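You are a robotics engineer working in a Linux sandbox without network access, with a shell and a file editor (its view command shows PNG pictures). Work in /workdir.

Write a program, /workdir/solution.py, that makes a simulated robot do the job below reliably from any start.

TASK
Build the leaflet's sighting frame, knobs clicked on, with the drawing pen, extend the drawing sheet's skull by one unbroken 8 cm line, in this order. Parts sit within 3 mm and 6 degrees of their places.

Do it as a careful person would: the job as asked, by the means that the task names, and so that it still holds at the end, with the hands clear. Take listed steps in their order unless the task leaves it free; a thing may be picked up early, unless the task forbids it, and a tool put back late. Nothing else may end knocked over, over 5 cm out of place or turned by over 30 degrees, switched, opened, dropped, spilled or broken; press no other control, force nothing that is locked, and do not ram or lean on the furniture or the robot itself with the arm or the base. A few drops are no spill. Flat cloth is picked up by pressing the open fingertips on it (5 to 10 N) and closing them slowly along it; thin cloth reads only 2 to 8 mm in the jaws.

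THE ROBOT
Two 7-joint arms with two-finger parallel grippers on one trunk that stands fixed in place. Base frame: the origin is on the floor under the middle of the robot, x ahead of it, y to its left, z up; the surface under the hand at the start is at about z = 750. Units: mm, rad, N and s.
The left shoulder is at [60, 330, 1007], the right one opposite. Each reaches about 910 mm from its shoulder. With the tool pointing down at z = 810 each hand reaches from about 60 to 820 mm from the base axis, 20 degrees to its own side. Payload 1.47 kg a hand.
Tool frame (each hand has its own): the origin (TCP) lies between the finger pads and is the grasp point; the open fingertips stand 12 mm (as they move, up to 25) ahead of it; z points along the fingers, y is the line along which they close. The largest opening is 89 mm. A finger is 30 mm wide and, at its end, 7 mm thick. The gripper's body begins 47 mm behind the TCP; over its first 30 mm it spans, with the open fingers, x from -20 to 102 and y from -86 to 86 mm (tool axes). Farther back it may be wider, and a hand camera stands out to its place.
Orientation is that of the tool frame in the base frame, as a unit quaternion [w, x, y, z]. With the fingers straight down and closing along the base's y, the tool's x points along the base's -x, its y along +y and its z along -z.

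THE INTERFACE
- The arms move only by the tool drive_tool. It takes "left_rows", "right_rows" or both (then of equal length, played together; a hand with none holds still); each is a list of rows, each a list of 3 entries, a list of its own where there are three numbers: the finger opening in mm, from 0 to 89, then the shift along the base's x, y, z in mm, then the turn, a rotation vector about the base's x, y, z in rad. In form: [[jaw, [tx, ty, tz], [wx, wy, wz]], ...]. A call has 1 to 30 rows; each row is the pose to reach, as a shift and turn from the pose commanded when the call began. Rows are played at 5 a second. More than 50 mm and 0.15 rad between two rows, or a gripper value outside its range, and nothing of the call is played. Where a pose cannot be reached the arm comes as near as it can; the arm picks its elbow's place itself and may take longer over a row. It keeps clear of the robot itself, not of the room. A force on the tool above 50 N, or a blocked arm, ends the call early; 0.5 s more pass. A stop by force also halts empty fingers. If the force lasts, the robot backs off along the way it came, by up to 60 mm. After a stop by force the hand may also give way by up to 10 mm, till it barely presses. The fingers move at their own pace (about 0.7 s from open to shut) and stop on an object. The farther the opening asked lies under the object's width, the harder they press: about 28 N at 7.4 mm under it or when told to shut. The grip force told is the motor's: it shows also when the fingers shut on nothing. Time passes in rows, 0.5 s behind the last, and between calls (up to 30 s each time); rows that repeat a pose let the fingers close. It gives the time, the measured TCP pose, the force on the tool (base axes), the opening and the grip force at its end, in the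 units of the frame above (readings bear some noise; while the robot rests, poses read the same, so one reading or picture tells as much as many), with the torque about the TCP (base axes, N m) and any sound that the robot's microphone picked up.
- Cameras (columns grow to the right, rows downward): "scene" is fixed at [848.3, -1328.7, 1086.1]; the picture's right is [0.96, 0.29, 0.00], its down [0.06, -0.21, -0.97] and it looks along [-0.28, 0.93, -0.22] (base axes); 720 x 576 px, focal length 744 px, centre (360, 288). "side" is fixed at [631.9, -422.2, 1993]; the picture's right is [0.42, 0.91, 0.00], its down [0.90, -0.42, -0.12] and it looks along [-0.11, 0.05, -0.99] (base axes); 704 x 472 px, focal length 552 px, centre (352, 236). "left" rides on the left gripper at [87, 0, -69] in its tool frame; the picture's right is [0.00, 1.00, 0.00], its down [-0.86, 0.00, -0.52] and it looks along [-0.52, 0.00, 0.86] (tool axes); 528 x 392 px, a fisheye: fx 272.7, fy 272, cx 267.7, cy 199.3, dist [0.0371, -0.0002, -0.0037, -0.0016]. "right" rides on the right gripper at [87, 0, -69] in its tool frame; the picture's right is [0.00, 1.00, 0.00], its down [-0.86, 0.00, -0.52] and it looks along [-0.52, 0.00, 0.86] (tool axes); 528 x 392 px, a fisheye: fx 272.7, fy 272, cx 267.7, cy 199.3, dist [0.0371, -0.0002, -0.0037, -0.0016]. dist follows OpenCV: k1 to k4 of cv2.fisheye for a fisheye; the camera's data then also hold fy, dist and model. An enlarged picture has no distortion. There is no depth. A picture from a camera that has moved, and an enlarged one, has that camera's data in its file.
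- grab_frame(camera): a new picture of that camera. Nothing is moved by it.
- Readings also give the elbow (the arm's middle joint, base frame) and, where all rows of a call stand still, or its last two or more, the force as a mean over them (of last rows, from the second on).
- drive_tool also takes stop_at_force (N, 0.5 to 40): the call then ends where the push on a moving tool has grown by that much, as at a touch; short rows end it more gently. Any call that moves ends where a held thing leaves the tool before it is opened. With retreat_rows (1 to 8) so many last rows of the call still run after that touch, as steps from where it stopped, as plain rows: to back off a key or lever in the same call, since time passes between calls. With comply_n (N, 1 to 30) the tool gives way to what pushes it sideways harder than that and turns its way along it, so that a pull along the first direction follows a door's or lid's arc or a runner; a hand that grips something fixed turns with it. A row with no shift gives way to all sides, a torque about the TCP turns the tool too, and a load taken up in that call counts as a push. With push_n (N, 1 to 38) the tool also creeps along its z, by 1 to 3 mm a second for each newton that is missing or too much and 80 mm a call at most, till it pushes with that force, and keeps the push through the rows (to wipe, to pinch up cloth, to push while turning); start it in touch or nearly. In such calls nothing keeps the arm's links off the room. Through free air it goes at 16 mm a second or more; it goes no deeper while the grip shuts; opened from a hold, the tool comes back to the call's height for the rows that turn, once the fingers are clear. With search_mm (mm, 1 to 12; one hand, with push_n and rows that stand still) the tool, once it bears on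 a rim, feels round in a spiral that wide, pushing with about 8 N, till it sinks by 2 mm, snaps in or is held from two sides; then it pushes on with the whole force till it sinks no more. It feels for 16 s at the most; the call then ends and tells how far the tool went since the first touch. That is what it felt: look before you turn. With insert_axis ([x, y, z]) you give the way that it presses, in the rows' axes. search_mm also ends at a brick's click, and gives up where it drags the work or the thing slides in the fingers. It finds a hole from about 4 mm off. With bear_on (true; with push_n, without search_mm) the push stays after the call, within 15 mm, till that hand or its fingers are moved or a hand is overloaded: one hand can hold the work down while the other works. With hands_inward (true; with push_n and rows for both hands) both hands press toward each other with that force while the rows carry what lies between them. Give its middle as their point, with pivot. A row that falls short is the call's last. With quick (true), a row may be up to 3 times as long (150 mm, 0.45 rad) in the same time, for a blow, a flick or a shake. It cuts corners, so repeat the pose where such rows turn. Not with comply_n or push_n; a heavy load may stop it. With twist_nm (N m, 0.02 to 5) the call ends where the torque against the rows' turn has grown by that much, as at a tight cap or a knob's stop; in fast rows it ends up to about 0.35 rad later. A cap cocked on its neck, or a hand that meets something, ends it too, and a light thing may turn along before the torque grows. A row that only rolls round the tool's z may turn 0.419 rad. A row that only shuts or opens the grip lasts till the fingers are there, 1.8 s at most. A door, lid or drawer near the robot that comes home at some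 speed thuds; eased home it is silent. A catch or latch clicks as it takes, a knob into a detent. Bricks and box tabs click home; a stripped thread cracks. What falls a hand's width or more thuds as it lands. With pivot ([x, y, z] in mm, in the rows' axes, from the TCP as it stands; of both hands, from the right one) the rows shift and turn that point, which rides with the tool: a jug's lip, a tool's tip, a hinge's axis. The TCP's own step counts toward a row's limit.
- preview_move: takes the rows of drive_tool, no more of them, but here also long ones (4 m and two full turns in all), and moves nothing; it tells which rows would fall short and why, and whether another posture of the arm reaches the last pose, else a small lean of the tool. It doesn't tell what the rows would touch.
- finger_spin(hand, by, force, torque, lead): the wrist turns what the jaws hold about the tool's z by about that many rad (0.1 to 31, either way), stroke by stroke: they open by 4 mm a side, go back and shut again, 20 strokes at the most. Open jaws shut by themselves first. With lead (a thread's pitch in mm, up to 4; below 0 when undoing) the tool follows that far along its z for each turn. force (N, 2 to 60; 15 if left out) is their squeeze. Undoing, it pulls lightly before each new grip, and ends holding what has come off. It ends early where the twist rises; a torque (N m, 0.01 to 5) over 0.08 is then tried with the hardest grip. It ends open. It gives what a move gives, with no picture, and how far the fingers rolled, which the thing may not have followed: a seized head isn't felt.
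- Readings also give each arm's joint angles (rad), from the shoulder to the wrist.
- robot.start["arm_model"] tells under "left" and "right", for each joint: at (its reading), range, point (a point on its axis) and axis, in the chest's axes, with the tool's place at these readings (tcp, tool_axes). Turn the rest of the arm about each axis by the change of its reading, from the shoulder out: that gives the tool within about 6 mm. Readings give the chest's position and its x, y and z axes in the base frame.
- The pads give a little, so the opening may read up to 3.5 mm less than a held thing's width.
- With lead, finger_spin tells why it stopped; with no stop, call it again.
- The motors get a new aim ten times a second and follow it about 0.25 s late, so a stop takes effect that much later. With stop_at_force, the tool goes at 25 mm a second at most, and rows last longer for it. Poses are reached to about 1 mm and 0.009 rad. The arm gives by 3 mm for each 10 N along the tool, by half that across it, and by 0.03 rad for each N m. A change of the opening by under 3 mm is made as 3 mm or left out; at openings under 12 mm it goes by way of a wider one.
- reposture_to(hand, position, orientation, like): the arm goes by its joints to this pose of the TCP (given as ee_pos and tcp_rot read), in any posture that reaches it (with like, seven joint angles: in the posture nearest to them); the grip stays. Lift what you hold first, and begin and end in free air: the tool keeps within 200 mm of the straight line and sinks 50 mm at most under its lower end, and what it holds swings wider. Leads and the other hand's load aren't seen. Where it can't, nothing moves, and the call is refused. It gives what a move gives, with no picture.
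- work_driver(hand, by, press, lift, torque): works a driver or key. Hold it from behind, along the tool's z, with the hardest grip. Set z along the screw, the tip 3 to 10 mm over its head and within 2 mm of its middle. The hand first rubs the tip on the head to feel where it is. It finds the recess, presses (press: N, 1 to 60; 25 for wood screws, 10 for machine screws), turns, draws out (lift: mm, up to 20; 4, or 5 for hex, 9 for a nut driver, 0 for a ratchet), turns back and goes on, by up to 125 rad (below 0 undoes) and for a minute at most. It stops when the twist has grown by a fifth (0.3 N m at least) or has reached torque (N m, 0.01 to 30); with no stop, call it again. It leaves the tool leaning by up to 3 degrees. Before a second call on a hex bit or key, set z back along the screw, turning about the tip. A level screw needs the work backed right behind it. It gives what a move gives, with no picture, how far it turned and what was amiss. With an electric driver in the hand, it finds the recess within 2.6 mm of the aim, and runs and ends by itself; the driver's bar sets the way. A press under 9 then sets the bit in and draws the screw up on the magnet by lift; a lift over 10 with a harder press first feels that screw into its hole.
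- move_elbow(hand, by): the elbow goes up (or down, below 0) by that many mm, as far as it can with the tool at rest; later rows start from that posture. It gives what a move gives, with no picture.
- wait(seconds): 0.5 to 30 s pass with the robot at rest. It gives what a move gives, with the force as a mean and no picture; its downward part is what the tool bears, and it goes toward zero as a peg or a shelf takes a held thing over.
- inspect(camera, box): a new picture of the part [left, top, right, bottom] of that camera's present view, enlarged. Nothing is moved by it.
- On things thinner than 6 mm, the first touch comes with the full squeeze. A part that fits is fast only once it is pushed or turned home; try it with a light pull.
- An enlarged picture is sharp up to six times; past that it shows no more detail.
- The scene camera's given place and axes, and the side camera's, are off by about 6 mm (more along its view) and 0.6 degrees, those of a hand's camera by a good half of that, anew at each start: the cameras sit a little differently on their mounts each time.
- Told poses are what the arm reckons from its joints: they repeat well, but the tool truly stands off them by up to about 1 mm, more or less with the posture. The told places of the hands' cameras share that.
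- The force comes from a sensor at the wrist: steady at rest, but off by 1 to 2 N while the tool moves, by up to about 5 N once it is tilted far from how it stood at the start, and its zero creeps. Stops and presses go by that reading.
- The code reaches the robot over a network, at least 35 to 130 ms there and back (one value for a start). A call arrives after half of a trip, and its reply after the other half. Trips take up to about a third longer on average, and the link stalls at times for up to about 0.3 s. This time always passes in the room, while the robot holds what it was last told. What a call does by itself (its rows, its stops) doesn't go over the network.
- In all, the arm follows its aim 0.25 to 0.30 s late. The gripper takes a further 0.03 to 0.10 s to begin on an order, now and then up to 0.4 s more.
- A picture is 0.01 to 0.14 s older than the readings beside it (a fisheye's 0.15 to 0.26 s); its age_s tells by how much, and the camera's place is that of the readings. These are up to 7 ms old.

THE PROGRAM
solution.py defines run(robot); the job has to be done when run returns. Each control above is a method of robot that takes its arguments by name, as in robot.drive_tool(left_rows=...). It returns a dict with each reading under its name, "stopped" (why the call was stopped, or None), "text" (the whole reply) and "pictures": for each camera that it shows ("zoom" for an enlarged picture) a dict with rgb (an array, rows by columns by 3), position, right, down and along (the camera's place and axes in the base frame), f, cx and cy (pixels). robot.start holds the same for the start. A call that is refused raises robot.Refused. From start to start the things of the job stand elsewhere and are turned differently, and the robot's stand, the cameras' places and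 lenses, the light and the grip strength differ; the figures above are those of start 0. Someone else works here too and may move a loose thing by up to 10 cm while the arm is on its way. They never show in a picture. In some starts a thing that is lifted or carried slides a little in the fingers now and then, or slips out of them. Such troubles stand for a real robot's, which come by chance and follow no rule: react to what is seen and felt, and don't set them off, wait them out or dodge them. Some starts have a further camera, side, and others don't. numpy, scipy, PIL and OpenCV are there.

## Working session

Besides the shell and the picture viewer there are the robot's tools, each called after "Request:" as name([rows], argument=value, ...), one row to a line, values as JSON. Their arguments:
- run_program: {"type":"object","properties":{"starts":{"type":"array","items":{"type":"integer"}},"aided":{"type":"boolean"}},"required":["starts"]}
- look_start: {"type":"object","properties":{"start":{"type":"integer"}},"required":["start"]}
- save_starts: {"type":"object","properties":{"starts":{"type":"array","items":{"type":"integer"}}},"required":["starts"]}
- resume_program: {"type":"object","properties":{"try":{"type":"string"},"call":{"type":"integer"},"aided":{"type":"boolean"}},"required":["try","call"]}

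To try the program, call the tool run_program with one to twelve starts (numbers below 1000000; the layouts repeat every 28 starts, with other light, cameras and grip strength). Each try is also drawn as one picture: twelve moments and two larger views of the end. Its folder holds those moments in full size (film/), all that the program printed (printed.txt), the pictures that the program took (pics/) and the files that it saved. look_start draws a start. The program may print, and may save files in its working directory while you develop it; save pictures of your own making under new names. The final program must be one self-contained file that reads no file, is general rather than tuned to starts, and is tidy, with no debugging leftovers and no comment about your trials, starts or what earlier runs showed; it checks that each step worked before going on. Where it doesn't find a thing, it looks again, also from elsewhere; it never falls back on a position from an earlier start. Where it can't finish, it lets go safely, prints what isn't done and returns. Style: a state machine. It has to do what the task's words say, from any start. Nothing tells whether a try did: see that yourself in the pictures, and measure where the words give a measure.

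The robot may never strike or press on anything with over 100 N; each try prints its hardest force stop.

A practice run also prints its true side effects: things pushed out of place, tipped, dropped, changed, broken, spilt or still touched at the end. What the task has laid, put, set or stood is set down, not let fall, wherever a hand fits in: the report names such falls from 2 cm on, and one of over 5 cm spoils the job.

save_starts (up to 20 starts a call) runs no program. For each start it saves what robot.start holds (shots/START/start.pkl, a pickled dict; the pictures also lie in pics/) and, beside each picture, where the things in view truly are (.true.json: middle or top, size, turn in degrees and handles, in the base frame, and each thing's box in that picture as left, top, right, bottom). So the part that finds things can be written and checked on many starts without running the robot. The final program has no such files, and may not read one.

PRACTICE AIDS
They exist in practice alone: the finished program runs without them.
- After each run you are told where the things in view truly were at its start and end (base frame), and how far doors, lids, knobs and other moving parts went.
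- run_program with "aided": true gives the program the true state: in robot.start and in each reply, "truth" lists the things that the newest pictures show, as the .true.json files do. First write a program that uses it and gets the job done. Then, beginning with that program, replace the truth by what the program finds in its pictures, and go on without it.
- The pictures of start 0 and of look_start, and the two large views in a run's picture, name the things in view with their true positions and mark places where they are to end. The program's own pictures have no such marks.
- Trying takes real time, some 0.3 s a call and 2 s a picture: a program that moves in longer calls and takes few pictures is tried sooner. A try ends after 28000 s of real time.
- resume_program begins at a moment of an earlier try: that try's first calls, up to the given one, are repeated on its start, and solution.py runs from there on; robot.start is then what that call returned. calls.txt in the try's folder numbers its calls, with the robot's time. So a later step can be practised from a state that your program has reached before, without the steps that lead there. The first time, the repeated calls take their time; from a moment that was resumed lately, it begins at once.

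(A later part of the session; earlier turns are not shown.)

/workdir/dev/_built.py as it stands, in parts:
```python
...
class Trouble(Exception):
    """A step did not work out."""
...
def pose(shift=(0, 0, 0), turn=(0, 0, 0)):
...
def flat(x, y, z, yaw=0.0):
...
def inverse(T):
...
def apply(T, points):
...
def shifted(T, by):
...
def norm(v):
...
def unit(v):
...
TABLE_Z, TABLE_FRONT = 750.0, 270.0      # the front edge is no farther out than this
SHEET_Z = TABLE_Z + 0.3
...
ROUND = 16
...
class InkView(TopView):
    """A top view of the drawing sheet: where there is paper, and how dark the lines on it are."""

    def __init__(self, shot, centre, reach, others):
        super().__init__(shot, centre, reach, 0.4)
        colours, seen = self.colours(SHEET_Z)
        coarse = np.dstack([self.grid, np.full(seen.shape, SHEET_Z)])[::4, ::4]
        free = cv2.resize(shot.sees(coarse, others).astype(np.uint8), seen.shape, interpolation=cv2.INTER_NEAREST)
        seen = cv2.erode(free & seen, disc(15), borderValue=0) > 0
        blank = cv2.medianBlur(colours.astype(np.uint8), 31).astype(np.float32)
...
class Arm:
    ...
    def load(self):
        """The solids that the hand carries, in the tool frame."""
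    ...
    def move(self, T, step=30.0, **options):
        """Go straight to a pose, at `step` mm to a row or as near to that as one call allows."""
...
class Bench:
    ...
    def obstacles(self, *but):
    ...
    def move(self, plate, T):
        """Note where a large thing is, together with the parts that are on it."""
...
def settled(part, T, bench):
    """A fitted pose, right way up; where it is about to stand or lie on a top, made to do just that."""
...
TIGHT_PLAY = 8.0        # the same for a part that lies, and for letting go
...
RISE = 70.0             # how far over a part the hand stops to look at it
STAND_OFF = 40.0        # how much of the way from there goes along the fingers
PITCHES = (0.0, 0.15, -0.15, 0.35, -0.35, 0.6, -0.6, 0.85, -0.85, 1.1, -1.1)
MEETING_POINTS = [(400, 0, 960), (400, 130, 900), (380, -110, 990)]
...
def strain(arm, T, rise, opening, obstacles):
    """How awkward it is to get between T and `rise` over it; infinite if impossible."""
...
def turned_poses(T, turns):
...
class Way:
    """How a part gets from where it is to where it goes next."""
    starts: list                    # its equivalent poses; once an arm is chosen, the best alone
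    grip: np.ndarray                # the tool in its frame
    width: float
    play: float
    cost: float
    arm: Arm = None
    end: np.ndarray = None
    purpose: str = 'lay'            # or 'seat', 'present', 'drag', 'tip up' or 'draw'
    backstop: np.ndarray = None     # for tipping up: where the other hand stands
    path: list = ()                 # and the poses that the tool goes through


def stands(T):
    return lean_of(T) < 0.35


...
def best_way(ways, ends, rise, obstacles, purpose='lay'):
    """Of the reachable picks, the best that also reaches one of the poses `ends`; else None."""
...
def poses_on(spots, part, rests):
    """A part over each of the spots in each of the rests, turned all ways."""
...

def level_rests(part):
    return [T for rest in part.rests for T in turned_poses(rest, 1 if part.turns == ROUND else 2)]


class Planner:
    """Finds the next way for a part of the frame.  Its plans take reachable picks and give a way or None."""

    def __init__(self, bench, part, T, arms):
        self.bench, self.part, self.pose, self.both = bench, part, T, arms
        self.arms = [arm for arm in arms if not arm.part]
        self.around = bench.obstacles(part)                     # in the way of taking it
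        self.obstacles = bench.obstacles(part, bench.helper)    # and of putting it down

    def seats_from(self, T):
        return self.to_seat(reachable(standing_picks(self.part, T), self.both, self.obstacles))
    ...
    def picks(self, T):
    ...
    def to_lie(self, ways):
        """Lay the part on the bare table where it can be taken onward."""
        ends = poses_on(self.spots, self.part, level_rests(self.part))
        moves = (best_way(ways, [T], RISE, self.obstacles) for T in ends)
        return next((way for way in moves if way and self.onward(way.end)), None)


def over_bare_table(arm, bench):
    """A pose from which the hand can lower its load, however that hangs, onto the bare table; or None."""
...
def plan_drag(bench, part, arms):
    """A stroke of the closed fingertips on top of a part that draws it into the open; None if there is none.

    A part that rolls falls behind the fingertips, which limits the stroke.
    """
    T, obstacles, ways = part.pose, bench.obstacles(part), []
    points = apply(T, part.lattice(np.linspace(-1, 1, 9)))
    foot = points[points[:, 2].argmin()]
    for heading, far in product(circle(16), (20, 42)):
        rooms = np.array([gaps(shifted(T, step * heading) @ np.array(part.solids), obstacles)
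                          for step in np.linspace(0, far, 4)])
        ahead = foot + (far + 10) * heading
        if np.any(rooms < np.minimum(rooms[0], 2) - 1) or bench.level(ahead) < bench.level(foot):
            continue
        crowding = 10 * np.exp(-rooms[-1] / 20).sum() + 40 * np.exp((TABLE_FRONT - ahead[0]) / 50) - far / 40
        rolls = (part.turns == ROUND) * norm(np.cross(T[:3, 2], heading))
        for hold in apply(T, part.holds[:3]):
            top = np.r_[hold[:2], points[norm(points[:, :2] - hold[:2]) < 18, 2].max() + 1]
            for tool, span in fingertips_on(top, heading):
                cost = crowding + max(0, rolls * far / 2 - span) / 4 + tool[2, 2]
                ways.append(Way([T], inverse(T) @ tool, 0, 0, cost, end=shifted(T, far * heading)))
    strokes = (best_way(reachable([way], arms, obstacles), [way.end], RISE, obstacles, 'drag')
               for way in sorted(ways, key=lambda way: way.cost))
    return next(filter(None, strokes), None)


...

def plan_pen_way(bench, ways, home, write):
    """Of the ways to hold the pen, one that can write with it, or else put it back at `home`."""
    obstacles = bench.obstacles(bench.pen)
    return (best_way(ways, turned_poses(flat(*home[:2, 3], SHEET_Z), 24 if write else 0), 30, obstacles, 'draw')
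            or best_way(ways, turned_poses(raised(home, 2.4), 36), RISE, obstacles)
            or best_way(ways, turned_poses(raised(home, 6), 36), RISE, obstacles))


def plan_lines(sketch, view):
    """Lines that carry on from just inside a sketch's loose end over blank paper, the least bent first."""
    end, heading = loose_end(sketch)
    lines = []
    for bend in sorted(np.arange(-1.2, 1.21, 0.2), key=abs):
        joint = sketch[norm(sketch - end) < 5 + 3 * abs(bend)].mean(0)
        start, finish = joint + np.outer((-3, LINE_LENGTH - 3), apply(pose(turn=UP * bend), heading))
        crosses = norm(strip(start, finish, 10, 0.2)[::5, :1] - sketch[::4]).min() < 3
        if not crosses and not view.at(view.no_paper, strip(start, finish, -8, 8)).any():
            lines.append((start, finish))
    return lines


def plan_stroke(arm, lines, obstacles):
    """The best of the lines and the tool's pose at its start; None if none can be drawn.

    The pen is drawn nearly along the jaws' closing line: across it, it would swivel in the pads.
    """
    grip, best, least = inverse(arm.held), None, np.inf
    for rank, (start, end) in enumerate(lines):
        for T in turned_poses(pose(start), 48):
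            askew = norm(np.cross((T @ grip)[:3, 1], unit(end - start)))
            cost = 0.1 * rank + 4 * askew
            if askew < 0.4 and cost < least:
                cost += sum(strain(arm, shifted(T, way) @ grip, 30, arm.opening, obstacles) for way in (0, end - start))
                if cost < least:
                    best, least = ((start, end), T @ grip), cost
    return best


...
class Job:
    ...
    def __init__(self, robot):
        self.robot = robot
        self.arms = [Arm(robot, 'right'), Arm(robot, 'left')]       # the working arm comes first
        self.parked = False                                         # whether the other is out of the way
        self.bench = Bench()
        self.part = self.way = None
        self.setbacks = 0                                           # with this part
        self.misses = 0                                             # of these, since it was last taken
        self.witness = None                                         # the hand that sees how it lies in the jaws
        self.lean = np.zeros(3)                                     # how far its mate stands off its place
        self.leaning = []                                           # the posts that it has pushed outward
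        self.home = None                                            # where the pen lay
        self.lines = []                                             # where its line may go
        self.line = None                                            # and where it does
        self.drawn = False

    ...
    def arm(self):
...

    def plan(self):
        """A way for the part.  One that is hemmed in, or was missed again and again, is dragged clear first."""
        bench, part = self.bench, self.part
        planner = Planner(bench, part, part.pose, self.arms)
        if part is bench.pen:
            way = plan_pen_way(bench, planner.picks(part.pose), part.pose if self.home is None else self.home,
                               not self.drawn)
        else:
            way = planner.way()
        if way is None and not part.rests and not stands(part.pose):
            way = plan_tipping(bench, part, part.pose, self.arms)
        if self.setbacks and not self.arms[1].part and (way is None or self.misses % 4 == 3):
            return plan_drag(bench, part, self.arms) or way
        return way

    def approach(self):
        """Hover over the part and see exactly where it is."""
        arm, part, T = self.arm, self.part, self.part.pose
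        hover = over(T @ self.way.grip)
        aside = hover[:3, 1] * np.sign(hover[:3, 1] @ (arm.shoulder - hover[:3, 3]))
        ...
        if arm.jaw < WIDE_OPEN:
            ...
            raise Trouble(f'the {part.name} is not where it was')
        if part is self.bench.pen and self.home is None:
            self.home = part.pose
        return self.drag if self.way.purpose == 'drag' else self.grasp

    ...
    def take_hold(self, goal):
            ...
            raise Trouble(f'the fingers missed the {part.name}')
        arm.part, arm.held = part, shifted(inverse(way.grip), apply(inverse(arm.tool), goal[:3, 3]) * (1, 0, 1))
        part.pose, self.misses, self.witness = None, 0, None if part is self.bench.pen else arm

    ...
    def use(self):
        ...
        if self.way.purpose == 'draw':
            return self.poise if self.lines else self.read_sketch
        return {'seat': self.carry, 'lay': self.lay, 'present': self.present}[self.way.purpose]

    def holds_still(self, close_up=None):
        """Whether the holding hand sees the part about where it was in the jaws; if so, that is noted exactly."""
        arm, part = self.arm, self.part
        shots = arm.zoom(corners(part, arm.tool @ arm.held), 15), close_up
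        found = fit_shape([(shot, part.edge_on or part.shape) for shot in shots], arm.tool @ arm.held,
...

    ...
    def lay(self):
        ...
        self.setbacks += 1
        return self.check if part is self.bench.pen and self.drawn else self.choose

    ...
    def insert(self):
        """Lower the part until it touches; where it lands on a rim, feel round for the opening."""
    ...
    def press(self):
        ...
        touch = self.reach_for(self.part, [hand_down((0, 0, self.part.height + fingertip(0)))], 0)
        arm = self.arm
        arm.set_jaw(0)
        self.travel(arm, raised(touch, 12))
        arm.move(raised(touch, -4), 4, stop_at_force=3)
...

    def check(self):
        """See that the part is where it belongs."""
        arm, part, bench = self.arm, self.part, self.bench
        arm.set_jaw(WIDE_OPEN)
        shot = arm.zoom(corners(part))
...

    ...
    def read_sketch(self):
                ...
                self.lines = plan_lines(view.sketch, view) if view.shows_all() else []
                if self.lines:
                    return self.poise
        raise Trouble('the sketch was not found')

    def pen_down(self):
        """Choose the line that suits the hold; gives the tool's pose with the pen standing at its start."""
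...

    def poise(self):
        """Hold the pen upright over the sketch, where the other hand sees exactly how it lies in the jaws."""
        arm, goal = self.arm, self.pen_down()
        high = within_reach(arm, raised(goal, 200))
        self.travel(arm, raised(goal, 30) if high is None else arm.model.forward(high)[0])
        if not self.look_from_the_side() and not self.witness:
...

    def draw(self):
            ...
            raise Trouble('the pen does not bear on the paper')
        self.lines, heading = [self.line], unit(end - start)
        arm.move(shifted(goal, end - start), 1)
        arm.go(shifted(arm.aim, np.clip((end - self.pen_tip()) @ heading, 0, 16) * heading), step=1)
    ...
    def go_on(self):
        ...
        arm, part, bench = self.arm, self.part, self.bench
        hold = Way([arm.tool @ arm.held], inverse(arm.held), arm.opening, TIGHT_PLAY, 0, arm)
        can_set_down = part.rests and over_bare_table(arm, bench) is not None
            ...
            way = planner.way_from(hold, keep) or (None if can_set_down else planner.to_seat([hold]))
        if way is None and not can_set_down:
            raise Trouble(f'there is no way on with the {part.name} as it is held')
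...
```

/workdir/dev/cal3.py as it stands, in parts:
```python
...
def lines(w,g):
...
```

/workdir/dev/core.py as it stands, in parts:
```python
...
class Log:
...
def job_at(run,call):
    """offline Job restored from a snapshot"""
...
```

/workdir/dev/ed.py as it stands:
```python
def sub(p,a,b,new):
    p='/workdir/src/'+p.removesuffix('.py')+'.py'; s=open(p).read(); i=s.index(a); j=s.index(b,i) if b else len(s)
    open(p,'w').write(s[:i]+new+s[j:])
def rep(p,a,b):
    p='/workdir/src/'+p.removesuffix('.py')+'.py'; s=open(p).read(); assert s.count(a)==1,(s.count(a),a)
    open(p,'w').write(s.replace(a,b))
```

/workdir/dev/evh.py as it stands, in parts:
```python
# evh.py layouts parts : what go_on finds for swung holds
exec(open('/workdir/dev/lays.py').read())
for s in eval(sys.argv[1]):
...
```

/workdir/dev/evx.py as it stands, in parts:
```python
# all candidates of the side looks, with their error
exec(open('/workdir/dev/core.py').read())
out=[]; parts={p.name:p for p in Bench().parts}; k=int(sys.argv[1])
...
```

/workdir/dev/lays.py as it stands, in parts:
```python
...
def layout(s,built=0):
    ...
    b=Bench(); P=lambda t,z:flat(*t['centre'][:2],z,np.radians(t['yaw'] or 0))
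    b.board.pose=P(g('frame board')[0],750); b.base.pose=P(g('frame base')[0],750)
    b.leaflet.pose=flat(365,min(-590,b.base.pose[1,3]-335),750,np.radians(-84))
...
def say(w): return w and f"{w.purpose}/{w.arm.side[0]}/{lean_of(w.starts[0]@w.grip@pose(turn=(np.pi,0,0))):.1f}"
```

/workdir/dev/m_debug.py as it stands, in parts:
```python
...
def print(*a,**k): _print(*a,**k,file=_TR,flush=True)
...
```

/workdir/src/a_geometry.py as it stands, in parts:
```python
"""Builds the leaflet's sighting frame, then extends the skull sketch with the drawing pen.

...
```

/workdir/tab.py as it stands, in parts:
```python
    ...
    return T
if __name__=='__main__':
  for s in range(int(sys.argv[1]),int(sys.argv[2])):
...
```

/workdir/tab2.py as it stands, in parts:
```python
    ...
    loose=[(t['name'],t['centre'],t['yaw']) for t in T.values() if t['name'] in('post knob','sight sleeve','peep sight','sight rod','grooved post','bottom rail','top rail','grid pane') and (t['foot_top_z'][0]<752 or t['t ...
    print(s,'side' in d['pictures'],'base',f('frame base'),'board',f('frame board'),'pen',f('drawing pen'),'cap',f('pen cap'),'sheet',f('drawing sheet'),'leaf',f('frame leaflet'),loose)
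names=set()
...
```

```bash
cd /workdir; grep -l "stops short" runs/04[3-6]*/trace.txt; cat > /tmp/e.py <<'E'
import sys; sys.path.insert(0,'/workdir/dev')
from ed import *
sub('h_plan','def plan_pen_way','def plan_lines','')
sub('h_plan','def plan_stroke',None,'''def plan_stroke(hold, lines, obstacles):
    """The way along the best of the lines with a hold on the pen; None if none can be drawn.

    The pen is drawn nearly along the jaws' closing line: across it, it would swivel in the pads.
    """
    best, least = None, np.inf
    for rank, (start, end) in enumerate(lines):
        for T in turned_poses(pose(start), 48):
            askew = norm(np.cross((T @ hold.grip)[:3, 1], unit(end - start)))
            cost = hold.cost + 0.1 * rank + 4 * askew
            if askew < 0.4 and cost < least:
                cost += sum(strain(hold.arm, shifted(T, far) @ hold.grip, 30, hold.width, obstacles)
                            for far in (0, end - start))
                if cost < least:
                    best, least = replace(hold, end=T, cost=cost, purpose='draw', path=(start, end)), cost
    return best


class PenPlanner(Planner):
    """Finds the next way for the pen: to one of the lines or, once that is drawn, back to its place `home`."""

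    def __init__(self, bench, T, arms, home, lines, drawn):
        super().__init__(bench, bench.pen, T, arms)
        self.home, self.lines, self.plan = home, lines, self.to_home if drawn else self.to_write
        self.spots = [np.r_[apply(home, bench.pen.middle)[:2] - (nearer, 0), SHEET_Z + 2] for nearer in (50, 100)]

    def way(self):
        return self.onward(self.pose) or self.to_lie(self.picks(self.pose))

    def way_from(self, hold, keep):
        plans = [self.plan, self.to_lie, self.to_home][0 if keep else 1:]
        return next(filter(None, (plan([hold]) for plan in plans)), None)

    def onward(self, T):
        return self.plan(self.picks(T))

    def to_write(self, ways):
        """Until the lines are known, any hold will do, but one that can stand the pen up in its place is better."""
        if self.lines:
            strokes = filter(None, (plan_stroke(way, self.lines, self.obstacles) for way in ways))
            return min(islice(strokes, 4), key=lambda way: way.cost, default=None)
        upright = turned_poses(flat(*self.home[:2, 3], SHEET_Z), 24)
        return (best_way(ways, upright, 30, self.obstacles, 'draw')
                or next((replace(way, end=upright[0], purpose='draw') for way in ways), None))

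    def to_home(self, ways):
        """Lay the pen back; where the hold does not reach its place, a little higher or nearer."""
        ends = (turned_poses(shifted(self.home, (-nearer, 0, up)), 36) for nearer in (0, 15, 30) for up in (2.4, 6))
        return next(filter(None, (best_way(ways, poses, RISE, self.obstacles, 'put back') for poses in ends)), None)

''')
rep('h_plan',"""# or 'seat', 'present', 'drag', 'tip up' or 'draw'""","""# or 'seat', 'present', 'drag', 'tip up', 'draw' or 'put back'""")
rep('h_plan',"""# and the poses that the tool goes through""","""# and the poses that the tool goes through; for drawing: the line's ends""")
rep('h_plan','''def stands(T):''','''def present_hold(arm):
    """The way in which a hand has its part now."""
    return Way([arm.tool @ arm.held], inverse(arm.held), arm.opening, TIGHT_PLAY, 0, arm)


def stands(T):''')
sub('j_job','    def plan(self):','        if way is None and not part.rests','''    def planner(self, T):
        if self.part is not self.bench.pen:
            return Planner(self.bench, self.part, T, self.arms)
        return PenPlanner(self.bench, T, self.arms, T if self.home is None else self.home, self.lines, self.drawn)

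    def plan(self):
        """A way for the part.  One that is hemmed in, or was missed again and again, is dragged clear first."""
        bench, part = self.bench, self.part
        way = self.planner(part.pose).way()
''')
rep('j_job','''        if part is self.bench.pen and self.home is None:
            self.home = part.pose
        return self.drag''','''        return self.drag''')
rep('j_job','''        arm.part, arm.held = part, shifted''','''        if part is self.bench.pen and self.home is None:
            self.home = part.pose
        arm.part, arm.held = part, shifted''')
rep('j_job','''            return self.poise if self.lines else self.read_sketch
        return {'seat': self.carry, 'lay': self.lay, 'present': self.present}[self.way.purpose]''','''            return self.poise if self.line else self.read_sketch
        return {'seat': self.carry, 'present': self.present}.get(self.way.purpose, self.lay)''')
rep('j_job','''        return self.check if part is self.bench.pen and self.drawn else self.choose''','''        return self.check if self.way.purpose == 'put back' and self.drawn else self.choose''')
rep('j_job','''                if self.lines:
                    return self.poise
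''','''                if self.lines:
                    return self.poise if self.stroke() else self.go_on
''')
sub('j_job','    def pen_down(self):','    def poise','''    def stroke(self):
        return plan_stroke(present_hold(self.arm), self.lines, self.bench.obstacles())

    def pen_down(self):
        """The line that suits the hold, and the tool's pose with the pen standing at its start."""
        way = self.stroke()
        if way is None:
            raise Trouble('the pen cannot be brought to the sketch')
        return way.path, way.end @ way.grip

''')
rep('j_job','''        arm, goal = self.arm, self.pen_down()
        high''','''        arm, goal = self.arm, self.pen_down()[1]
        high''')
rep('j_job','''        arm, goal = self.arm, self.pen_down()
        start, end = self.line
''','''        arm = self.arm
        (start, end), goal = self.pen_down()
''')
rep('j_job','''        self.lines, heading = [self.line], unit(end - start)
''','''        self.line, self.lines, heading = (start, end), [(start, end)], unit(end - start)
''')
rep('j_job','''# and where it does''','''# and where it does, once it is begun''')
sub('j_job','''        hold = Way([arm.tool @ arm.held]''','''        if way is None and not can_set_down''','''        hold, planner = present_hold(arm), self.planner(arm.tool @ arm.held)
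        can_set_down = part.rests and over_bare_table(arm, self.bench) is not None
        keep = self.misses < 3 and abs(arm.opening - self.way.width) < 4
        way = planner.way_from(hold, keep) or (None if can_set_down or keep else planner.way_from(hold, True))
''')
rep('j_job','''        arm, part, bench = self.arm, self.part, self.bench
        hold, planner''','''        arm, part = self.arm, self.part
        hold, planner''')
E
python /tmp/e.py; grep -n "^from itertools" src/*.py; grep -n "_STATES" dev/build.py | cut -c1-600; grep -n "self.line\b\|plan_pen_way\|plan_stroke\|\.line\b" dev/*.py | grep -v _built
```

```text
src/a_geometry.py:10:from itertools import product
5:    src+='\n_STATES=%r\n'%' '.join(states)
dev/cal2.py:24:            for x in range(-20,25,4): cv2.line(im,((x+25)*sc,0),((x+25)*sc,2000),(0,0,255) if x else (255,0,0),1)
dev/cal2.py:25:            for x in range(-30,30,5): cv2.line(im,(0,(x+35)*sc),(2000,(x+35)*sc),(0,0,255) if x else (255,0,0),1)
dev/cal2.py:29:        for x in range(-5,20,5): cv2.line(im,((x+5)*sc,0),((x+5)*sc,2000),(0,0,255) if x else (255,0,0),1)
dev/cal2.py:30:        for x in range(-30,30,5): cv2.line(im,(0,(x+35)*sc),(2000,(x+35)*sc),(0,0,255) if x else (255,0,0),1)
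dev/cal3.py:20:        for a,b,d in lines(w,g): S.line(a*m,b*m,dark=d*m,spacing=0.8)
dev/cal4.py:15:            R=flat(*c,k*np.pi/2); S.line(apply(R,[9.5,-8,0]),apply(R,[9.5,8,0]),dark=-R[:3,0],spacing=1)
dev/evd.py:9:        job,_=job_at(run,call); s,e=job.line; a=job.arm; h=unit(e-s); out=''
dev/g.py:15:        cv2.line(im,(int((x+130)*s),0),(int((x+130)*s),im.shape[0]),(0,0,255) if x else (255,0,0),1); cv2.putText(im,str(x),(int((x+130)*s),12),0,.4,(0,0,0))
dev/g.py:17:        cv2.line(im,(0,int((x+260)*s)),(im.shape[1],int((x+260)*s)),(0,0,255) if x else (255,0,0),1); cv2.putText(im,str(x),(0,int((x+260)*s)),0,.4,(0,0,0))
dev/h_skip.py:9:        p=t0(self); print('      ** tip lag',_r(self.line[1]-p)); return p
dev/h_x1.py:5:    c=self.line[0]; grip=inverse(arm.held)
dev/top.py:9:        cv2.putText(im,str(X),(0,px(X,0)[1]),0,.35,(255,0,0)); cv2.line(im,(0,px(X,0)[1]),(30,px(X,0)[1]),(255,0,0))
dev/top.py:11:        cv2.putText(im,str(Y),(px(0,Y)[0],10),0,.35,(255,0,0)); cv2.line(im,(px(0,Y)[0],0),(px(0,Y)[0],20),(255,0,0))
dev/vd.py:9:    job,_=job_at(run,calls[0]); s,e=job.line; i=[i for i,r in enumerate(L.raw) if r[5].startswith('check_line')][-1]
```

```bash
cd /workdir; export OMP_NUM_THREADS=1 OPENBLAS_NUM_THREADS=1; sed -i 's/^from itertools import product/from itertools import islice, product/' src/a_geometry.py; cat > dev/evpen.py <<'E'
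# offline: can the pen be taken, written with and put back?  evpen.py seed n [jitter]
exec(open('/workdir/dev/lays.py').read())
LAY=pickle.load(open('/workdir/dev/lay28.pkl','rb'))
if not os.path.exists('/workdir/dev/lines.pkl'):
    L=Log('046_start84'); c=[c for c,v in L.d['snaps'].items() if pickle.loads(v[0])['state']=='poise'][0]
    job,_=job_at('046_start84',c); pickle.dump(([(a-(700,-204,0),b-(700,-204,0)) for a,b in job.lines],job.home),open('/workdir/dev/lines.pkl','wb'))
LINES,HOME=pickle.load(open('/workdir/dev/lines.pkl','rb'))
def trial(s,rng,J):
    b,arms=layout(s,10); l=LAY[s]; j=lambda a:rng.uniform(-a,a)*J
    b.move(b.base,flat(l['frame base'][0]+j(25),l['frame base'][1]+j(30),750,np.radians(l['frame base'][2]+j(20))))
    b.board.pose=flat(l['frame board'][0]+j(20),l['frame board'][1]+j(20),750,np.radians(l['frame board'][2]+j(6)))
    b.leaflet.pose=flat(*l['frame leaflet'][:2],750,np.radians(l['frame leaflet'][2])) if 'frame leaflet' in l else flat(l['drawing sheet'][0]-335,b.base.pose[1,3]-335,750,np.radians(-88))
    sheet=np.r_[l['drawing sheet'][:2],0]; lines=[(a+sheet,c+sheet) for a,c in LINES]
    mv=(rng.random()<.3)*100
    T=flat(l['drawing pen'][0]+j(5+mv*.7),l['drawing pen'][1]+j(20+mv*.5),0,np.radians(l['drawing pen'][2]+173+j(8+mv/4)))@flat(-697,75,0)@HOME
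    home,known,drawn,out=T,[],False,[]; t0=_t.time(); b.pen.pose=T
    for n in range(6):
        w=PenPlanner(b,T,arms,home,known,drawn).way(); out.append(say(w))
        if w is None: break
        hold=replace(w,cost=0,play=TIGHT_PLAY)
        if w.purpose=='draw':
            known=lines; w=PenPlanner(b,T,arms,home,known,drawn).way_from(hold,True)
            if w and w.purpose=='draw':
                rank=[k for k,(a,c) in enumerate(lines) if norm(c-w.path[1])<.1][0]
                out.append(f'line{rank} c{w.cost:.1f} up{(w.end@w.grip)[2,2]:.2f}'); drawn=True; w=PenPlanner(b,T,arms,home,known,drawn).way_from(hold,True)
            out.append(w and w.purpose)
            if w is None: break
        if w.purpose=='put back' and drawn: out.append('OK %s'%(w.end-home)[:3,3].round(0)); break
        T=b.pen.pose=settled(b.pen,w.end,b); out.append(f'at{apply(T,b.pen.middle).round(0)} {np.degrees(np.arctan2(T[1,2],T[0,2])):.0f}')
    print(s,apply(home,b.pen.middle).round(0),out,f'{_t.time()-t0:.0f}s',flush=True)
if __name__=='__main__':
    rng=np.random.default_rng(int(sys.argv[1])); J=float((sys.argv[3:] or [0])[0])
    print(len(LINES),[round(np.degrees(np.arctan2(*(c-a)[1::-1]))) for a,c in LINES])
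    for k in range(int(sys.argv[2])): trial(k%28,rng,J)
E
python dev/evpen.py 0 28
```

```text
11 [-124, -113, -136, -101, -147, -90, -159, -78, -170, 178, 167]
0 [695. -66. 757.] ['draw/r/0.0', 'line2 c1.4 up-0.02', 'put back', 'OK [0. 0. 2.]'] 2s
1 [695.  84. 757.] ['draw/l/0.0', 'line9 c1.5 up-0.02', 'put back', 'OK [0. 0. 2.]'] 2s
2 [745. -16. 757.] ['draw/l/0.6', 'line6 c1.0 up-0.58', 'put back', 'OK [0. 0. 2.]'] 1s
3 [695. -66. 757.] ['draw/r/0.0', 'line2 c1.8 up-0.02', 'put back', 'OK [0. 0. 2.]'] 3s
4 [695.  34. 757.] ['draw/l/0.2', 'line6 c1.3 up-0.17', 'put back', 'OK [0. 0. 2.]'] 2s
5 [695. -16. 757.] ['draw/l/0.4', 'line0 c0.5 up-0.36', 'put back', 'OK [0. 0. 2.]'] 1s
6 [745. -66. 757.] ['draw/l/0.9', 'line6 c1.0 up-0.77', 'put back', 'OK [0. 0. 2.]'] 1s
7 [ 741. -116.  757.] ['draw/r/0.3', 'lay', 'at[ 691. -116.  757.] 0', 'draw/r/0.0', 'line0 c2.5 up-0.00', 'put back', 'OK [0. 0. 2.]'] 11s
8 [745. -16. 757.] ['draw/l/0.6', 'line6 c1.0 up-0.58', 'put back', 'OK [0. 0. 2.]'] 1s
9 [695.  84. 757.] ['draw/l/0.0', 'line9 c1.4 up-0.02', 'put back', 'OK [0. 0. 2.]'] 2s
10 [695.  34. 757.] ['draw/l/0.2', 'line6 c1.3 up-0.17', 'put back', 'OK [0. 0. 2.]'] 2s
11 [695. -16. 757.] ['draw/l/0.4', 'line0 c0.6 up-0.36', 'put back', 'OK [0. 0. 2.]'] 1s
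12 [745. -16. 757.] ['draw/l/0.6', 'line6 c1.0 up-0.58', 'put back', 'OK [0. 0. 2.]'] 1s
13 [689.  60. 757.] ['draw/l/0.0', 'line9 c1.4 up-0.02', 'put back', 'OK [0. 0. 2.]'] 2s
14 [745.  84. 757.] ['draw/l/0.4', 'line1 c0.5 up-0.36', 'put back', 'OK [0. 0. 2.]'] 1s
15 [745. -15. 757.] ['draw/l/0.6', 'line6 c1.0 up-0.58', 'put back', 'OK [0. 0. 2.]'] 2s
16 [741.  -1. 757.] ['draw/l/0.6', 'line6 c1.0 up-0.58', 'put back', 'OK [0. 0. 2.]'] 1s
17 [745. -66. 757.] ['draw/l/0.9', 'line6 c1.1 up-0.77', 'put back', 'OK [0. 0. 2.]'] 2s
18 [694.  58. 757.] ['draw/l/0.0', 'line9 c1.5 up-0.02', 'put back', 'OK [0. 0. 2.]'] 3s
19 [695.  35. 757.] ['draw/l/0.2', 'line6 c1.3 up-0.17', 'put back', 'OK [0. 0. 2.]'] 2s
20 [695. -16. 757.] ['draw/l/0.4', 'line0 c0.5 up-0.36', 'put back', 'OK [0. 0. 2.]'] 1s
21 [692. -62. 757.] ['draw/r/0.0', 'line2 c1.3 up-0.02', 'put back', 'OK [0. 0. 2.]'] 2s
22 [695. -16. 757.] ['draw/l/0.4', 'line0 c0.6 up-0.36', 'put back', 'OK [0. 0. 2.]'] 1s
23 [695. -16. 757.] ['draw/l/0.4', 'line0 c0.6 up-0.36', 'put back', 'OK [0. 0. 2.]'] 1s
24 [744. -15. 757.] ['draw/l/0.8', 'line6 c1.0 up-0.77', 'put back', 'OK [0. 0. 2.]'] 2s
25 [695. -16. 757.] ['draw/l/0.4', 'line0 c0.5 up-0.36', 'put back', 'OK [0. 0. 2.]'] 1s
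26 [745.  34. 757.] ['draw/l/0.6', 'line6 c0.9 up-0.58', 'put back', 'OK [0. 0. 2.]'] 1s
27 [744. -39. 757.] ['draw/l/0.8', 'line6 c1.0 up-0.77', 'put back', 'OK [0. 0. 2.]'] 2s
```

```bash
cd /workdir; export OMP_NUM_THREADS=1 OPENBLAS_NUM_THREADS=1; (python dev/evpen.py 1 112 1 > /tmp/p1.txt &) ; cat > /tmp/a.py <<'E'
__name__='x'
exec(open('/workdir/dev/evpen.py').read())
job,L=job_at('046_start91',352)
b=job.bench; pen=b.pen; lines=[(a+(750,-254,0),c+(750,-254,0)) for a,c in LINES]
pl=PenPlanner(b,pen.pose,job.arms,pen.pose,lines,False)
ways=pl.picks(pen.pose)[:1]
for T in poses_on(pl.spots,pen,level_rests(pen)):
    w=best_way(ways,[T],RISE,pl.obstacles); t0=_t.time(); o=pl.onward(T)
    print(apply(T,pen.middle),T[:3,2],w and round(w.cost,1),o and (say(o),round(o.cost,1),(o.end@o.grip)[:3,2],why(o.arm,o.end@o.grip,12,b,pen)[2:]),round(_t.time()-t0))
E
python /tmp/a.py | cut -c1-220; sleep 200; grep -v "^[0-9]* \[[^]]*\] \['draw/./...', 'line[^']*', 'put back', 'OK \[0. 0. 2.\]'\]" /tmp/p1.txt; wc -l /tmp/p1.txt
```

```text
[ 691.63  -117.949  758.85 ] [1. 0. 0.] 4.2 ('draw/r/0.0', np.float64(4.4), array([ 0.609, -0.793, -0.   ]), []) 6
[ 691.63  -117.949  758.85 ] [0.707 0.707 0.   ] 4.1 ('draw/r/0.0', np.float64(4.4), array([ 0.609, -0.793, -0.   ]), []) 5
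[ 691.63  -117.949  758.85 ] [0. 1. 0.] 4.0 ('draw/r/0.2', np.float64(2.7), array([ 0.699, -0.699, -0.149]), []) 7
[ 691.63  -117.949  758.85 ] [-0.707  0.707  0.   ] 4.5 ('draw/r/0.2', np.float64(2.5), array([ 0.699, -0.699, -0.149]), []) 6
[ 691.63  -117.949  758.85 ] [-1.  0.  0.] None ('draw/r/0.4', np.float64(2.8), array([ 0.664, -0.664, -0.343]), []) 6
[ 691.63  -117.949  758.85 ] [-0.707 -0.707  0.   ] None ('draw/r/0.2', np.float64(2.7), array([ 0.699, -0.699, -0.149]), []) 6
[ 691.63  -117.949  758.85 ] [-0. -1.  0.] 4.3 ('draw/r/0.2', np.float64(2.6), array([ 0.699, -0.699, -0.149]), []) 6
[ 691.63  -117.949  758.85 ] [ 0.707 -0.707  0.   ] 4.1 ('draw/r/0.2', np.float64(2.8), array([ 0.699, -0.699, -0.149]), []) 6
[ 641.63  -117.949  758.85 ] [1. 0. 0.] 4.3 ('draw/r/0.2', np.float64(2.6), array([ 0.699, -0.699, -0.149]), []) 6
[ 641.63  -117.949  758.85 ] [0.707 0.707 0.   ] 4.2 ('draw/r/0.2', np.float64(2.6), array([ 0.699, -0.699, -0.149]), []) 7
[ 641.63  -117.949  758.85 ] [0. 1. 0.] 4.0 ('draw/r/0.2', np.float64(2.6), array([ 0.699, -0.699, -0.149]), []) 7
[ 641.63  -117.949  758.85 ] [-0.707  0.707  0.   ] 4.0 ('draw/r/0.2', np.float64(2.5), array([ 0.699, -0.699, -0.149]), []) 7
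[ 641.63  -117.949  758.85 ] [-1.  0.  0.] 4.8 ('draw/r/0.2', np.float64(2.8), array([ 0.699, -0.699, -0.149]), []) 7
[ 641.63  -117.949  758.85 ] [-0.707 -0.707  0.   ] 4.6 ('draw/r/0.2', np.float64(2.8), array([ 0.699, -0.699, -0.149]), []) 7
[ 641.63  -117.949  758.85 ] [-0. -1.  0.] 4.1 ('draw/r/0.2', np.float64(2.6), array([ 0.699, -0.699, -0.149]), []) 7
[ 641.63  -117.949  758.85 ] [ 0.707 -0.707  0.   ] 4.1 ('draw/r/0.2', np.float64(2.6), array([ 0.699, -0.699, -0.149]), []) 7
11 [-124, -113, -136, -101, -147, -90, -159, -78, -170, 178, 167]
14 [789.  87. 757.] [None] 1s
17 [746.  -0. 757.] ['draw/r/0.6', 'lay', 'at[696.  -0. 757.] 90', 'draw/l/0.4', 'line1 c0.6 up-0.34', 'put back', 'OK [0. 0. 2.]'] 22s
26 [816.  69. 757.] [None] 1s
27 [746. -54. 757.] ['draw/r/0.6', 'lay', 'at[696. -54. 757.] 0', 'draw/r/0.0', 'line2 c2.9 up-0.00', 'put back', 'OK [0. 0. 2.]'] 17s
7 [ 743. -116.  757.] ['draw/r/0.4', 'lay', 'at[ 693. -116.  757.] 0', 'draw/r/0.0', 'line2 c2.4 up-0.00', 'put back', 'OK [0. 0. 2.]'] 15s
17 [750. -86. 757.] ['draw/r/0.6', 'lay', 'at[700. -86. 757.] 0', 'draw/r/0.0', 'line2 c2.3 up-0.00', 'put back', 'OK [0. 0. 2.]'] 14s
22 [736. -36. 757.] ['draw/r/0.4', 'lay', 'at[686. -36. 757.] 0', 'draw/r/0.0', 'line2 c2.3 up-0.00', 'put back', 'OK [0. 0. 2.]'] 15s
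27 [742. -52. 757.] ['draw/r/0.6', 'lay', 'at[692. -52. 757.] 0', 'draw/r/0.0', 'line2 c2.8 up-0.00', 'put back', 'OK [0. 0. 2.]'] 14s
9 [750. 114. 757.] [None] 1s
14 [802.  61. 757.] [None] 1s
22 [768. -31. 757.] ['draw/r/0.9', 'lay', 'at[718. -31. 757.] 90', 'draw/l/0.6', 'line0 c0.7 up-0.56', 'put back', 'OK [0. 0. 6.]'] 12s
24 [749. -16. 757.] ['draw/r/0.6', 'lay', 'at[699. -16. 757.] 90', 'draw/l/0.4', 'line2 c0.8 up-0.34', 'put back', 'OK [0. 0. 2.]'] 17s
25 [735. -39. 757.] ['draw/r/0.4', 'lay', 'at[685. -39. 757.] 0', 'draw/r/0.0', 'line0 c1.4 up-0.00', 'put back', 'OK [0. 0. 2.]'] 10s
27 [740. -52. 757.] ['draw/r/0.6', 'lay', 'at[690. -52. 757.] 0', 'draw/r/0.0', 'line0 c3.1 up-0.00', 'put back', 'OK [0. 0. 2.]'] 11s
92 /tmp/p1.txt
```

```bash
cd /workdir; export OMP_NUM_THREADS=1 OPENBLAS_NUM_THREADS=1; cat > /tmp/e.py <<'E'
import sys; sys.path.insert(0,'/workdir/dev')
from ed import *
sub('h_plan','def level_rests','class Planner','')
rep('h_plan','''        self.obstacles = bench.obstacles(part, bench.helper)    # and of putting it down
''','''        self.obstacles = bench.obstacles(part, bench.helper)    # and of putting it down
        self.rests = [P for rest in part.rests for P in turned_poses(rest, 1 if part.turns == ROUND else 2)]
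''')
rep('h_plan','''        ends = poses_on(self.spots, self.part, level_rests(self.part))
        moves = (best_way(ways, [T], RISE, self.obstacles) for T in ends)
''','''        moves = (best_way(ways, [T], RISE, self.obstacles) for T in poses_on(self.spots, self.part, self.rests))
''')
rep('h_plan','''SHEET_Z + 2] for nearer in (50, 100)]
''','''SHEET_Z + 2] for nearer in (50, 100)]
        self.rests = [home]
''')
rep('h_plan','''        crowding = 10 * np.exp(-rooms[-1] / 20).sum() + 40 * np.exp((TABLE_FRONT - ahead[0]) / 50) - far / 40
''','''        crowding = 10 * np.exp(-rooms[-1] / 20).sum() - far / 40
        crowding += 40 * np.exp((TABLE_FRONT - ahead[0]) / 50) + max(0, ahead[0] - EASY_REACH) / 3
''')
rep('h_plan','''PITCHES =''','''EASY_REACH = 600.0      # how far ahead of the robot
PITCHES =''')
E
python /tmp/e.py; grep -n level_rests dev/*.py | grep -v _built; grep -h "guess#.*r12" -A0 /dev/null; for r in runs/04[456]*; do s=${r##*start}; echo -n "$s($((s%28))): "; awk '/== search drawing pen/{f=1} f&&/r12/{print $(NF-4),$(NF-3); exit}' $r/trace.txt | tr '\n' ' '; done
```

```text
47(19): [697.0, 26.0, 55(27): [745.0, -48.0, 59(3): [697.0, -75.0, 68(12): [747.0, -25.0, 70(14): [747.0, 75.0, 71(15): [747.0, -25.0, 72(16): [742.0, -10.0, 73(17): [747.0, -75.0, 74(18): [695.0, 49.0, 75(19): [697.0, 25.0, 76(20): [697.0, -25.0, 77(21): [693.0, -71.0, 78(22): [697.0, -25.0, 79(23): [697.0, -25.0, 80(24): [745.0, -24.0, 81(25): 82(26): [747.0, 26.0, 83(27): [745.0, -48.0, 74(18): [695.0, 49.0, 81(25): [697.0, -25.0, 84(0): [697.0, -75.0, 85(1): [697.0, 75.0, 86(2): [747.0, -25.0, 87(3): 88(4): [697.0, 25.0, 89(5): [697.0, -25.0, 90(6): 91(7): [742.0, -125.0, 92(8): [747.0, -25.0, 93(9): [697.0, 76.0, 
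```

```bash
cd /workdir; dev/pq 046_start90 235 330 190 | grep -v "fit#.*\(board\|leaflet\)" | head -90
```

```text
 == insert grid pane @236
 237 t465 drive r n27 j0 [0.0 0.0 -131.0] {sf: 5} -> [433.0 -233.5 899.5] F[-0.1 -0.7 0.5] w3.6 g25 STOP 27 (right) FORCE 
 == release grid pane @237
 == check grid pane @239
 fit#120 ? s=0.75/0.9 d=[0.1 0.0 -0.8] r=[-1 -1 3] at=[448.1 -240.0 791.2]
 fit#121 post s=0.68/0.7 d=[-0.3 -0.4 0.0] r=[1 -0 2] at=[374.3 -208.4 754.0]
 fit#122 post s=0.67/0.7 d=[2.2 -1.4 -0.1] r=[2 -1 3] at=[376.8 -209.4 753.9]
 fit#123 post s=0.64/0.6 d=[1.4 -1.2 -0.0] r=[1 -1 3] at=[376.0 -209.2 754.0]
 fit#124 post s=0.79/1.0 d=[-0.1 -0.2 0.1] r=[0 -0 1] at=[521.4 -271.8 754.1]
 fit#125 post s=0.76/1.0 d=[-2.8 1.0 0.1] r=[-1 -4 0] at=[519.2 -270.9 754.1]
 fit#126 post s=0.59/0.7 d=[-0.6 0.1 0.1] r=[-2 0 2] at=[520.8 -271.9 754.1]
 == choose grid pane @241
 way seat right cost 1.7 lean 0.00 from [451 138 775] tilt 0 to [448 -240 896] 0s
 == approach top rail @241
 fit#127 top rail s=0.90/1.0 d=[0.9 1.2 -0.1] r=[-2 4 -7] at=[452.3 136.8 774.9]
 == grasp top rail @246
 249 t483 drive r n4 j34 [0.0 0.0 -40.0] {sf: 4} -> [452.1 136.7 799.2] F[0.0 -0.4 0.1] w34.4 g0 
 == lift top rail @250
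 == use top rail @251
 == carry top rail @251
 == align top rail @257
 fit#128 top rail s=0.82/0.5 d=[0.2 0.2 5.5] r=[-0 6 1] at=[448.1 -240.5 934.6]
 !! TROUBLE the top rail has slid in the jaws
 == recover top rail @259
 == examine top rail @260
 examined#129 s=0.81 v=1.7 tone=1.00 moved=[0.4 0.2 -7.8] swing=-0.0 at=[400.0 -66.0 1093.2] tilt=0.3 2s true [400.0, -66.0, 1093.0] tilt 0
 fit#130 top rail s=0.81/0.8 d=[-0.0 0.0 0.4] r=[-0 6 0] at=[399.8 -66.0 1087.8]
 == survey top rail @273
 fit#136 knob s=0.64/0.9 d=[1.1 0.2 -0.8] r=[0 -1 0] at=[362.4 -13.7 767.2]
 fit#137 knob s=0.64/0.8 d=[1.4 0.3 -0.4] r=[-0 -0 0] at=[355.0 -73.6 767.6]
 fit#138 sight rod s=0.88/0.8 d=[-0.1 -0.2 -0.4] r=[0 -3 0] at=[437.8 -11.8 753.6]
 fit#139 peep sight s=0.57/0.9 d=[-1.4 -0.4 -0.5] r=[-4 -5 -31] at=[354.6 50.3 767.5]
 fit#141 knob s=0.64/0.9 d=[1.2 0.5 -0.8] r=[-0 -1 0] at=[362.4 -13.6 767.2]
 fit#142 knob s=0.66/1.0 d=[2.0 0.5 0.2] r=[-0 -4 -0] at=[354.9 -74.0 768.2]
 fit#143 sight rod s=0.88/0.8 d=[-0.0 -0.0 -0.3] r=[-1 -2 0] at=[437.7 -11.6 753.7]
 fit#144 peep sight s=0.57/0.9 d=[-1.3 -0.1 -0.5] r=[-4 -5 -30] at=[354.6 50.3 767.5]
 fit#149 base s=0.57/0.6 d=[-0.7 -0.3 -0.7] r=[-13 -4 2] at=[396.5 -334.2 749.3]
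 fit#150 post s=0.31/0.8 d=[-0.6 2.2 -0.5] r=[-29 -11 -16] at=[315.7 -285.2 753.5]
 fit#151 post s=0.63/0.1 d=[-2.1 -4.7 -0.1] r=[24 -11 -10] at=[478.2 -279.5 753.9]
 fit#152 bottom rail s=0.24/0.6 d=[0.0 0.7 -0.1] r=[-2 -1 -28] at=[396.3 -285.2 771.9]
 fit#153 grid pane s=0.13/0.8 d=[-1.0 -1.3 0.0] r=[14 -6 22] at=[397.2 -284.6 792.0]
 fit#154 base s=0.62/0.3 d=[-0.7 -2.4 -0.4] r=[2 3 -5] at=[427.3 -286.0 749.6]
 fit#155 post s=0.00/0.0 d=[0.0 0.0 0.0] r=[0 0 0] at=[374.5 -208.2 754.0]
 fit#157 bottom rail s=0.00/0.0 d=[0.0 0.0 0.0] r=[0 0 0] at=[448.0 -240.0 772.0]
 fit#158 grid pane s=0.00/0.0 d=[0.0 -0.0 0.0] r=[0 0 0] at=[448.0 -240.0 792.0]
 == resume top rail @282
 == go_on top rail @282
 way on use seat right cost 0.6 lean 0.01 to [396 -286 896] 1s
 == use top rail @282
 == carry top rail @291
 == align top rail @298
 fit#165 top rail s=0.78/0.5 d=[0.6 -0.3 -0.3] r=[0 -7 -1] at=[396.7 -285.7 940.0]
 fit#166 base s=0.41/0.3 d=[-3.5 0.8 -0.1] r=[0 -0 8] at=[393.7 -333.1 749.9]
 == insert top rail @302
 303 t582 drive r n6 j0 [0.0 0.0 -27.0] {sf: 5} -> [391.8 -284.9 924.7] F[0.1 -0.7 -0.4] w20.0 g28 
 == release top rail @303
 304 t583 drive r n2 j28 [0.0 0.0 0.0] -> [391.7 -284.9 924.9] F[0.1 -0.5 0.2] w28.1 g0 {'heard': 'thud'}
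 == check top rail @305
 fit#167 top rail s=0.26/0.9 d=[1.8 -3.5 -1.3] r=[3 -9 -9] at=[394.2 -288.6 894.7]
 !! TROUBLE the top rail is not in its place
 == recover top rail @307
 == survey top rail @310
 fit#173 knob s=0.60/0.9 d=[1.2 0.3 -0.8] r=[0 -1 0] at=[362.7 -13.6 767.2]
 fit#174 knob s=0.64/0.8 d=[1.2 0.2 -0.5] r=[-0 -0 -0] at=[355.2 -73.1 767.5]
 fit#175 sight rod s=0.86/0.8 d=[-0.2 -0.1 -0.4] r=[2 -2 -0] at=[438.1 -11.5 753.6]
 fit#176 peep sight s=0.54/0.9 d=[-1.7 -0.2 -0.6] r=[-1 -6 -38] at=[355.1 50.8 767.4]
 fit#178 knob s=0.60/0.9 d=[1.1 0.7 -0.8] r=[-0 -1 -0] at=[362.7 -13.6 767.2]
 fit#179 knob s=0.64/0.8 d=[1.2 0.6 -0.5] r=[-1 -0 0] at=[355.2 -73.1 767.5]
 fit#180 sight rod s=0.86/0.8 d=[-0.3 0.3 -0.3] r=[1 -1 -0] at=[438.1 -11.4 753.7]
 fit#181 peep sight s=0.54/0.9 d=[-1.8 0.3 -0.6] r=[-2 -6 -38] at=[355.1 50.8 767.4]
 fit#186 base s=0.49/0.7 d=[0.1 -0.2 -0.1] r=[-16 0 -2] at=[393.7 -354.7 749.9]
 fit#187 post s=0.25/0.8 d=[-0.9 0.2 -0.2] r=[2 13 -11] at=[311.9 -307.8 753.8]
 fit#189 bottom rail s=0.48/0.5 d=[-1.5 4.0 -1.2] r=[-11 2 -4] at=[391.2 -302.5 770.8]
 fit#190 grid pane s=0.10/0.9 d=[0.5 -0.7 -0.1] r=[10 8 13] at=[392.3 -305.9 791.9]
 fit#191 base s=0.36/0.7 d=[0.3 -1.0 -0.0] r=[1 -3 -11] at=[394.0 -334.1 750.0]
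 fit#192 post s=0.41/0.8 d=[0.4 2.3 -1.1] r=[-35 8 -8] at=[312.8 -285.0 752.9]
 fit#193 post s=0.37/0.8 d=[-1.0 -3.1 -0.4] r=[37 -9 15] at=[473.3 -279.8 753.6]
 fit#194 bottom rail s=0.51/0.5 d=[0.3 3.5 -0.5] r=[-8 2 -11] at=[392.6 -281.7 771.5]
 fit#195 grid pane s=0.25/0.9 d=[0.4 -2.8 -0.5] r=[35 6 6] at=[392.0 -282.4 791.5]
 == resume top rail @324
 == choose top rail @324
 == search top rail @324
 guess#202 r150 ev=0.33 s=0.54 v=0.9 tone=0.58 at=[464.5 -252.2 785.2] tilt=98 true [391.0, -285.0, 777.0] tilt 0
 guess#203 r12 ev=0.32 s=0.36 v=0.7 tone=0.75 at=[502.8 -266.6 782.0] tilt=89 true [391.0, -285.0, 777.0] tilt 0
 guess#204 r12 ev=0.43 s=0.54 v=1.0 tone=0.87 at=[367.4 -222.4 836.5] tilt=74 true [391.0, -285.0, 777.0] tilt 0
 guess#205 r150 ev=0.53 s=0.53 v=1.0 tone=0.87 at=[446.3 -238.1 781.6] tilt=87 true [391.0, -285.0, 777.0] tilt 0
 guess#206 r150 ev=0.43 s=0.43 v=1.0 tone=0.87 at=[427.4 -230.8 779.5] tilt=94 true [391.0, -285.0, 777.0] tilt 0
 guess#207 r150 ev=0.40 s=0.40 v=0.9 tone=0.75 at=[244.1 -246.9 755.6] tilt=49 true [391.0, -285.0, 777.0] tilt 0
 guess#208 r12 ev=0.51 s=0.62 v=1.0 tone=0.54 at=[444.7 -237.7 783.7] tilt=91 true [391.0, -285.0, 777.0] tilt 0
 posture differs [0.75 -0.03 0.28 2.46 -0.86 1.27 2.30] [1.03 -0.03 0.00 2.46 -0.87 1.28 2.30]
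```

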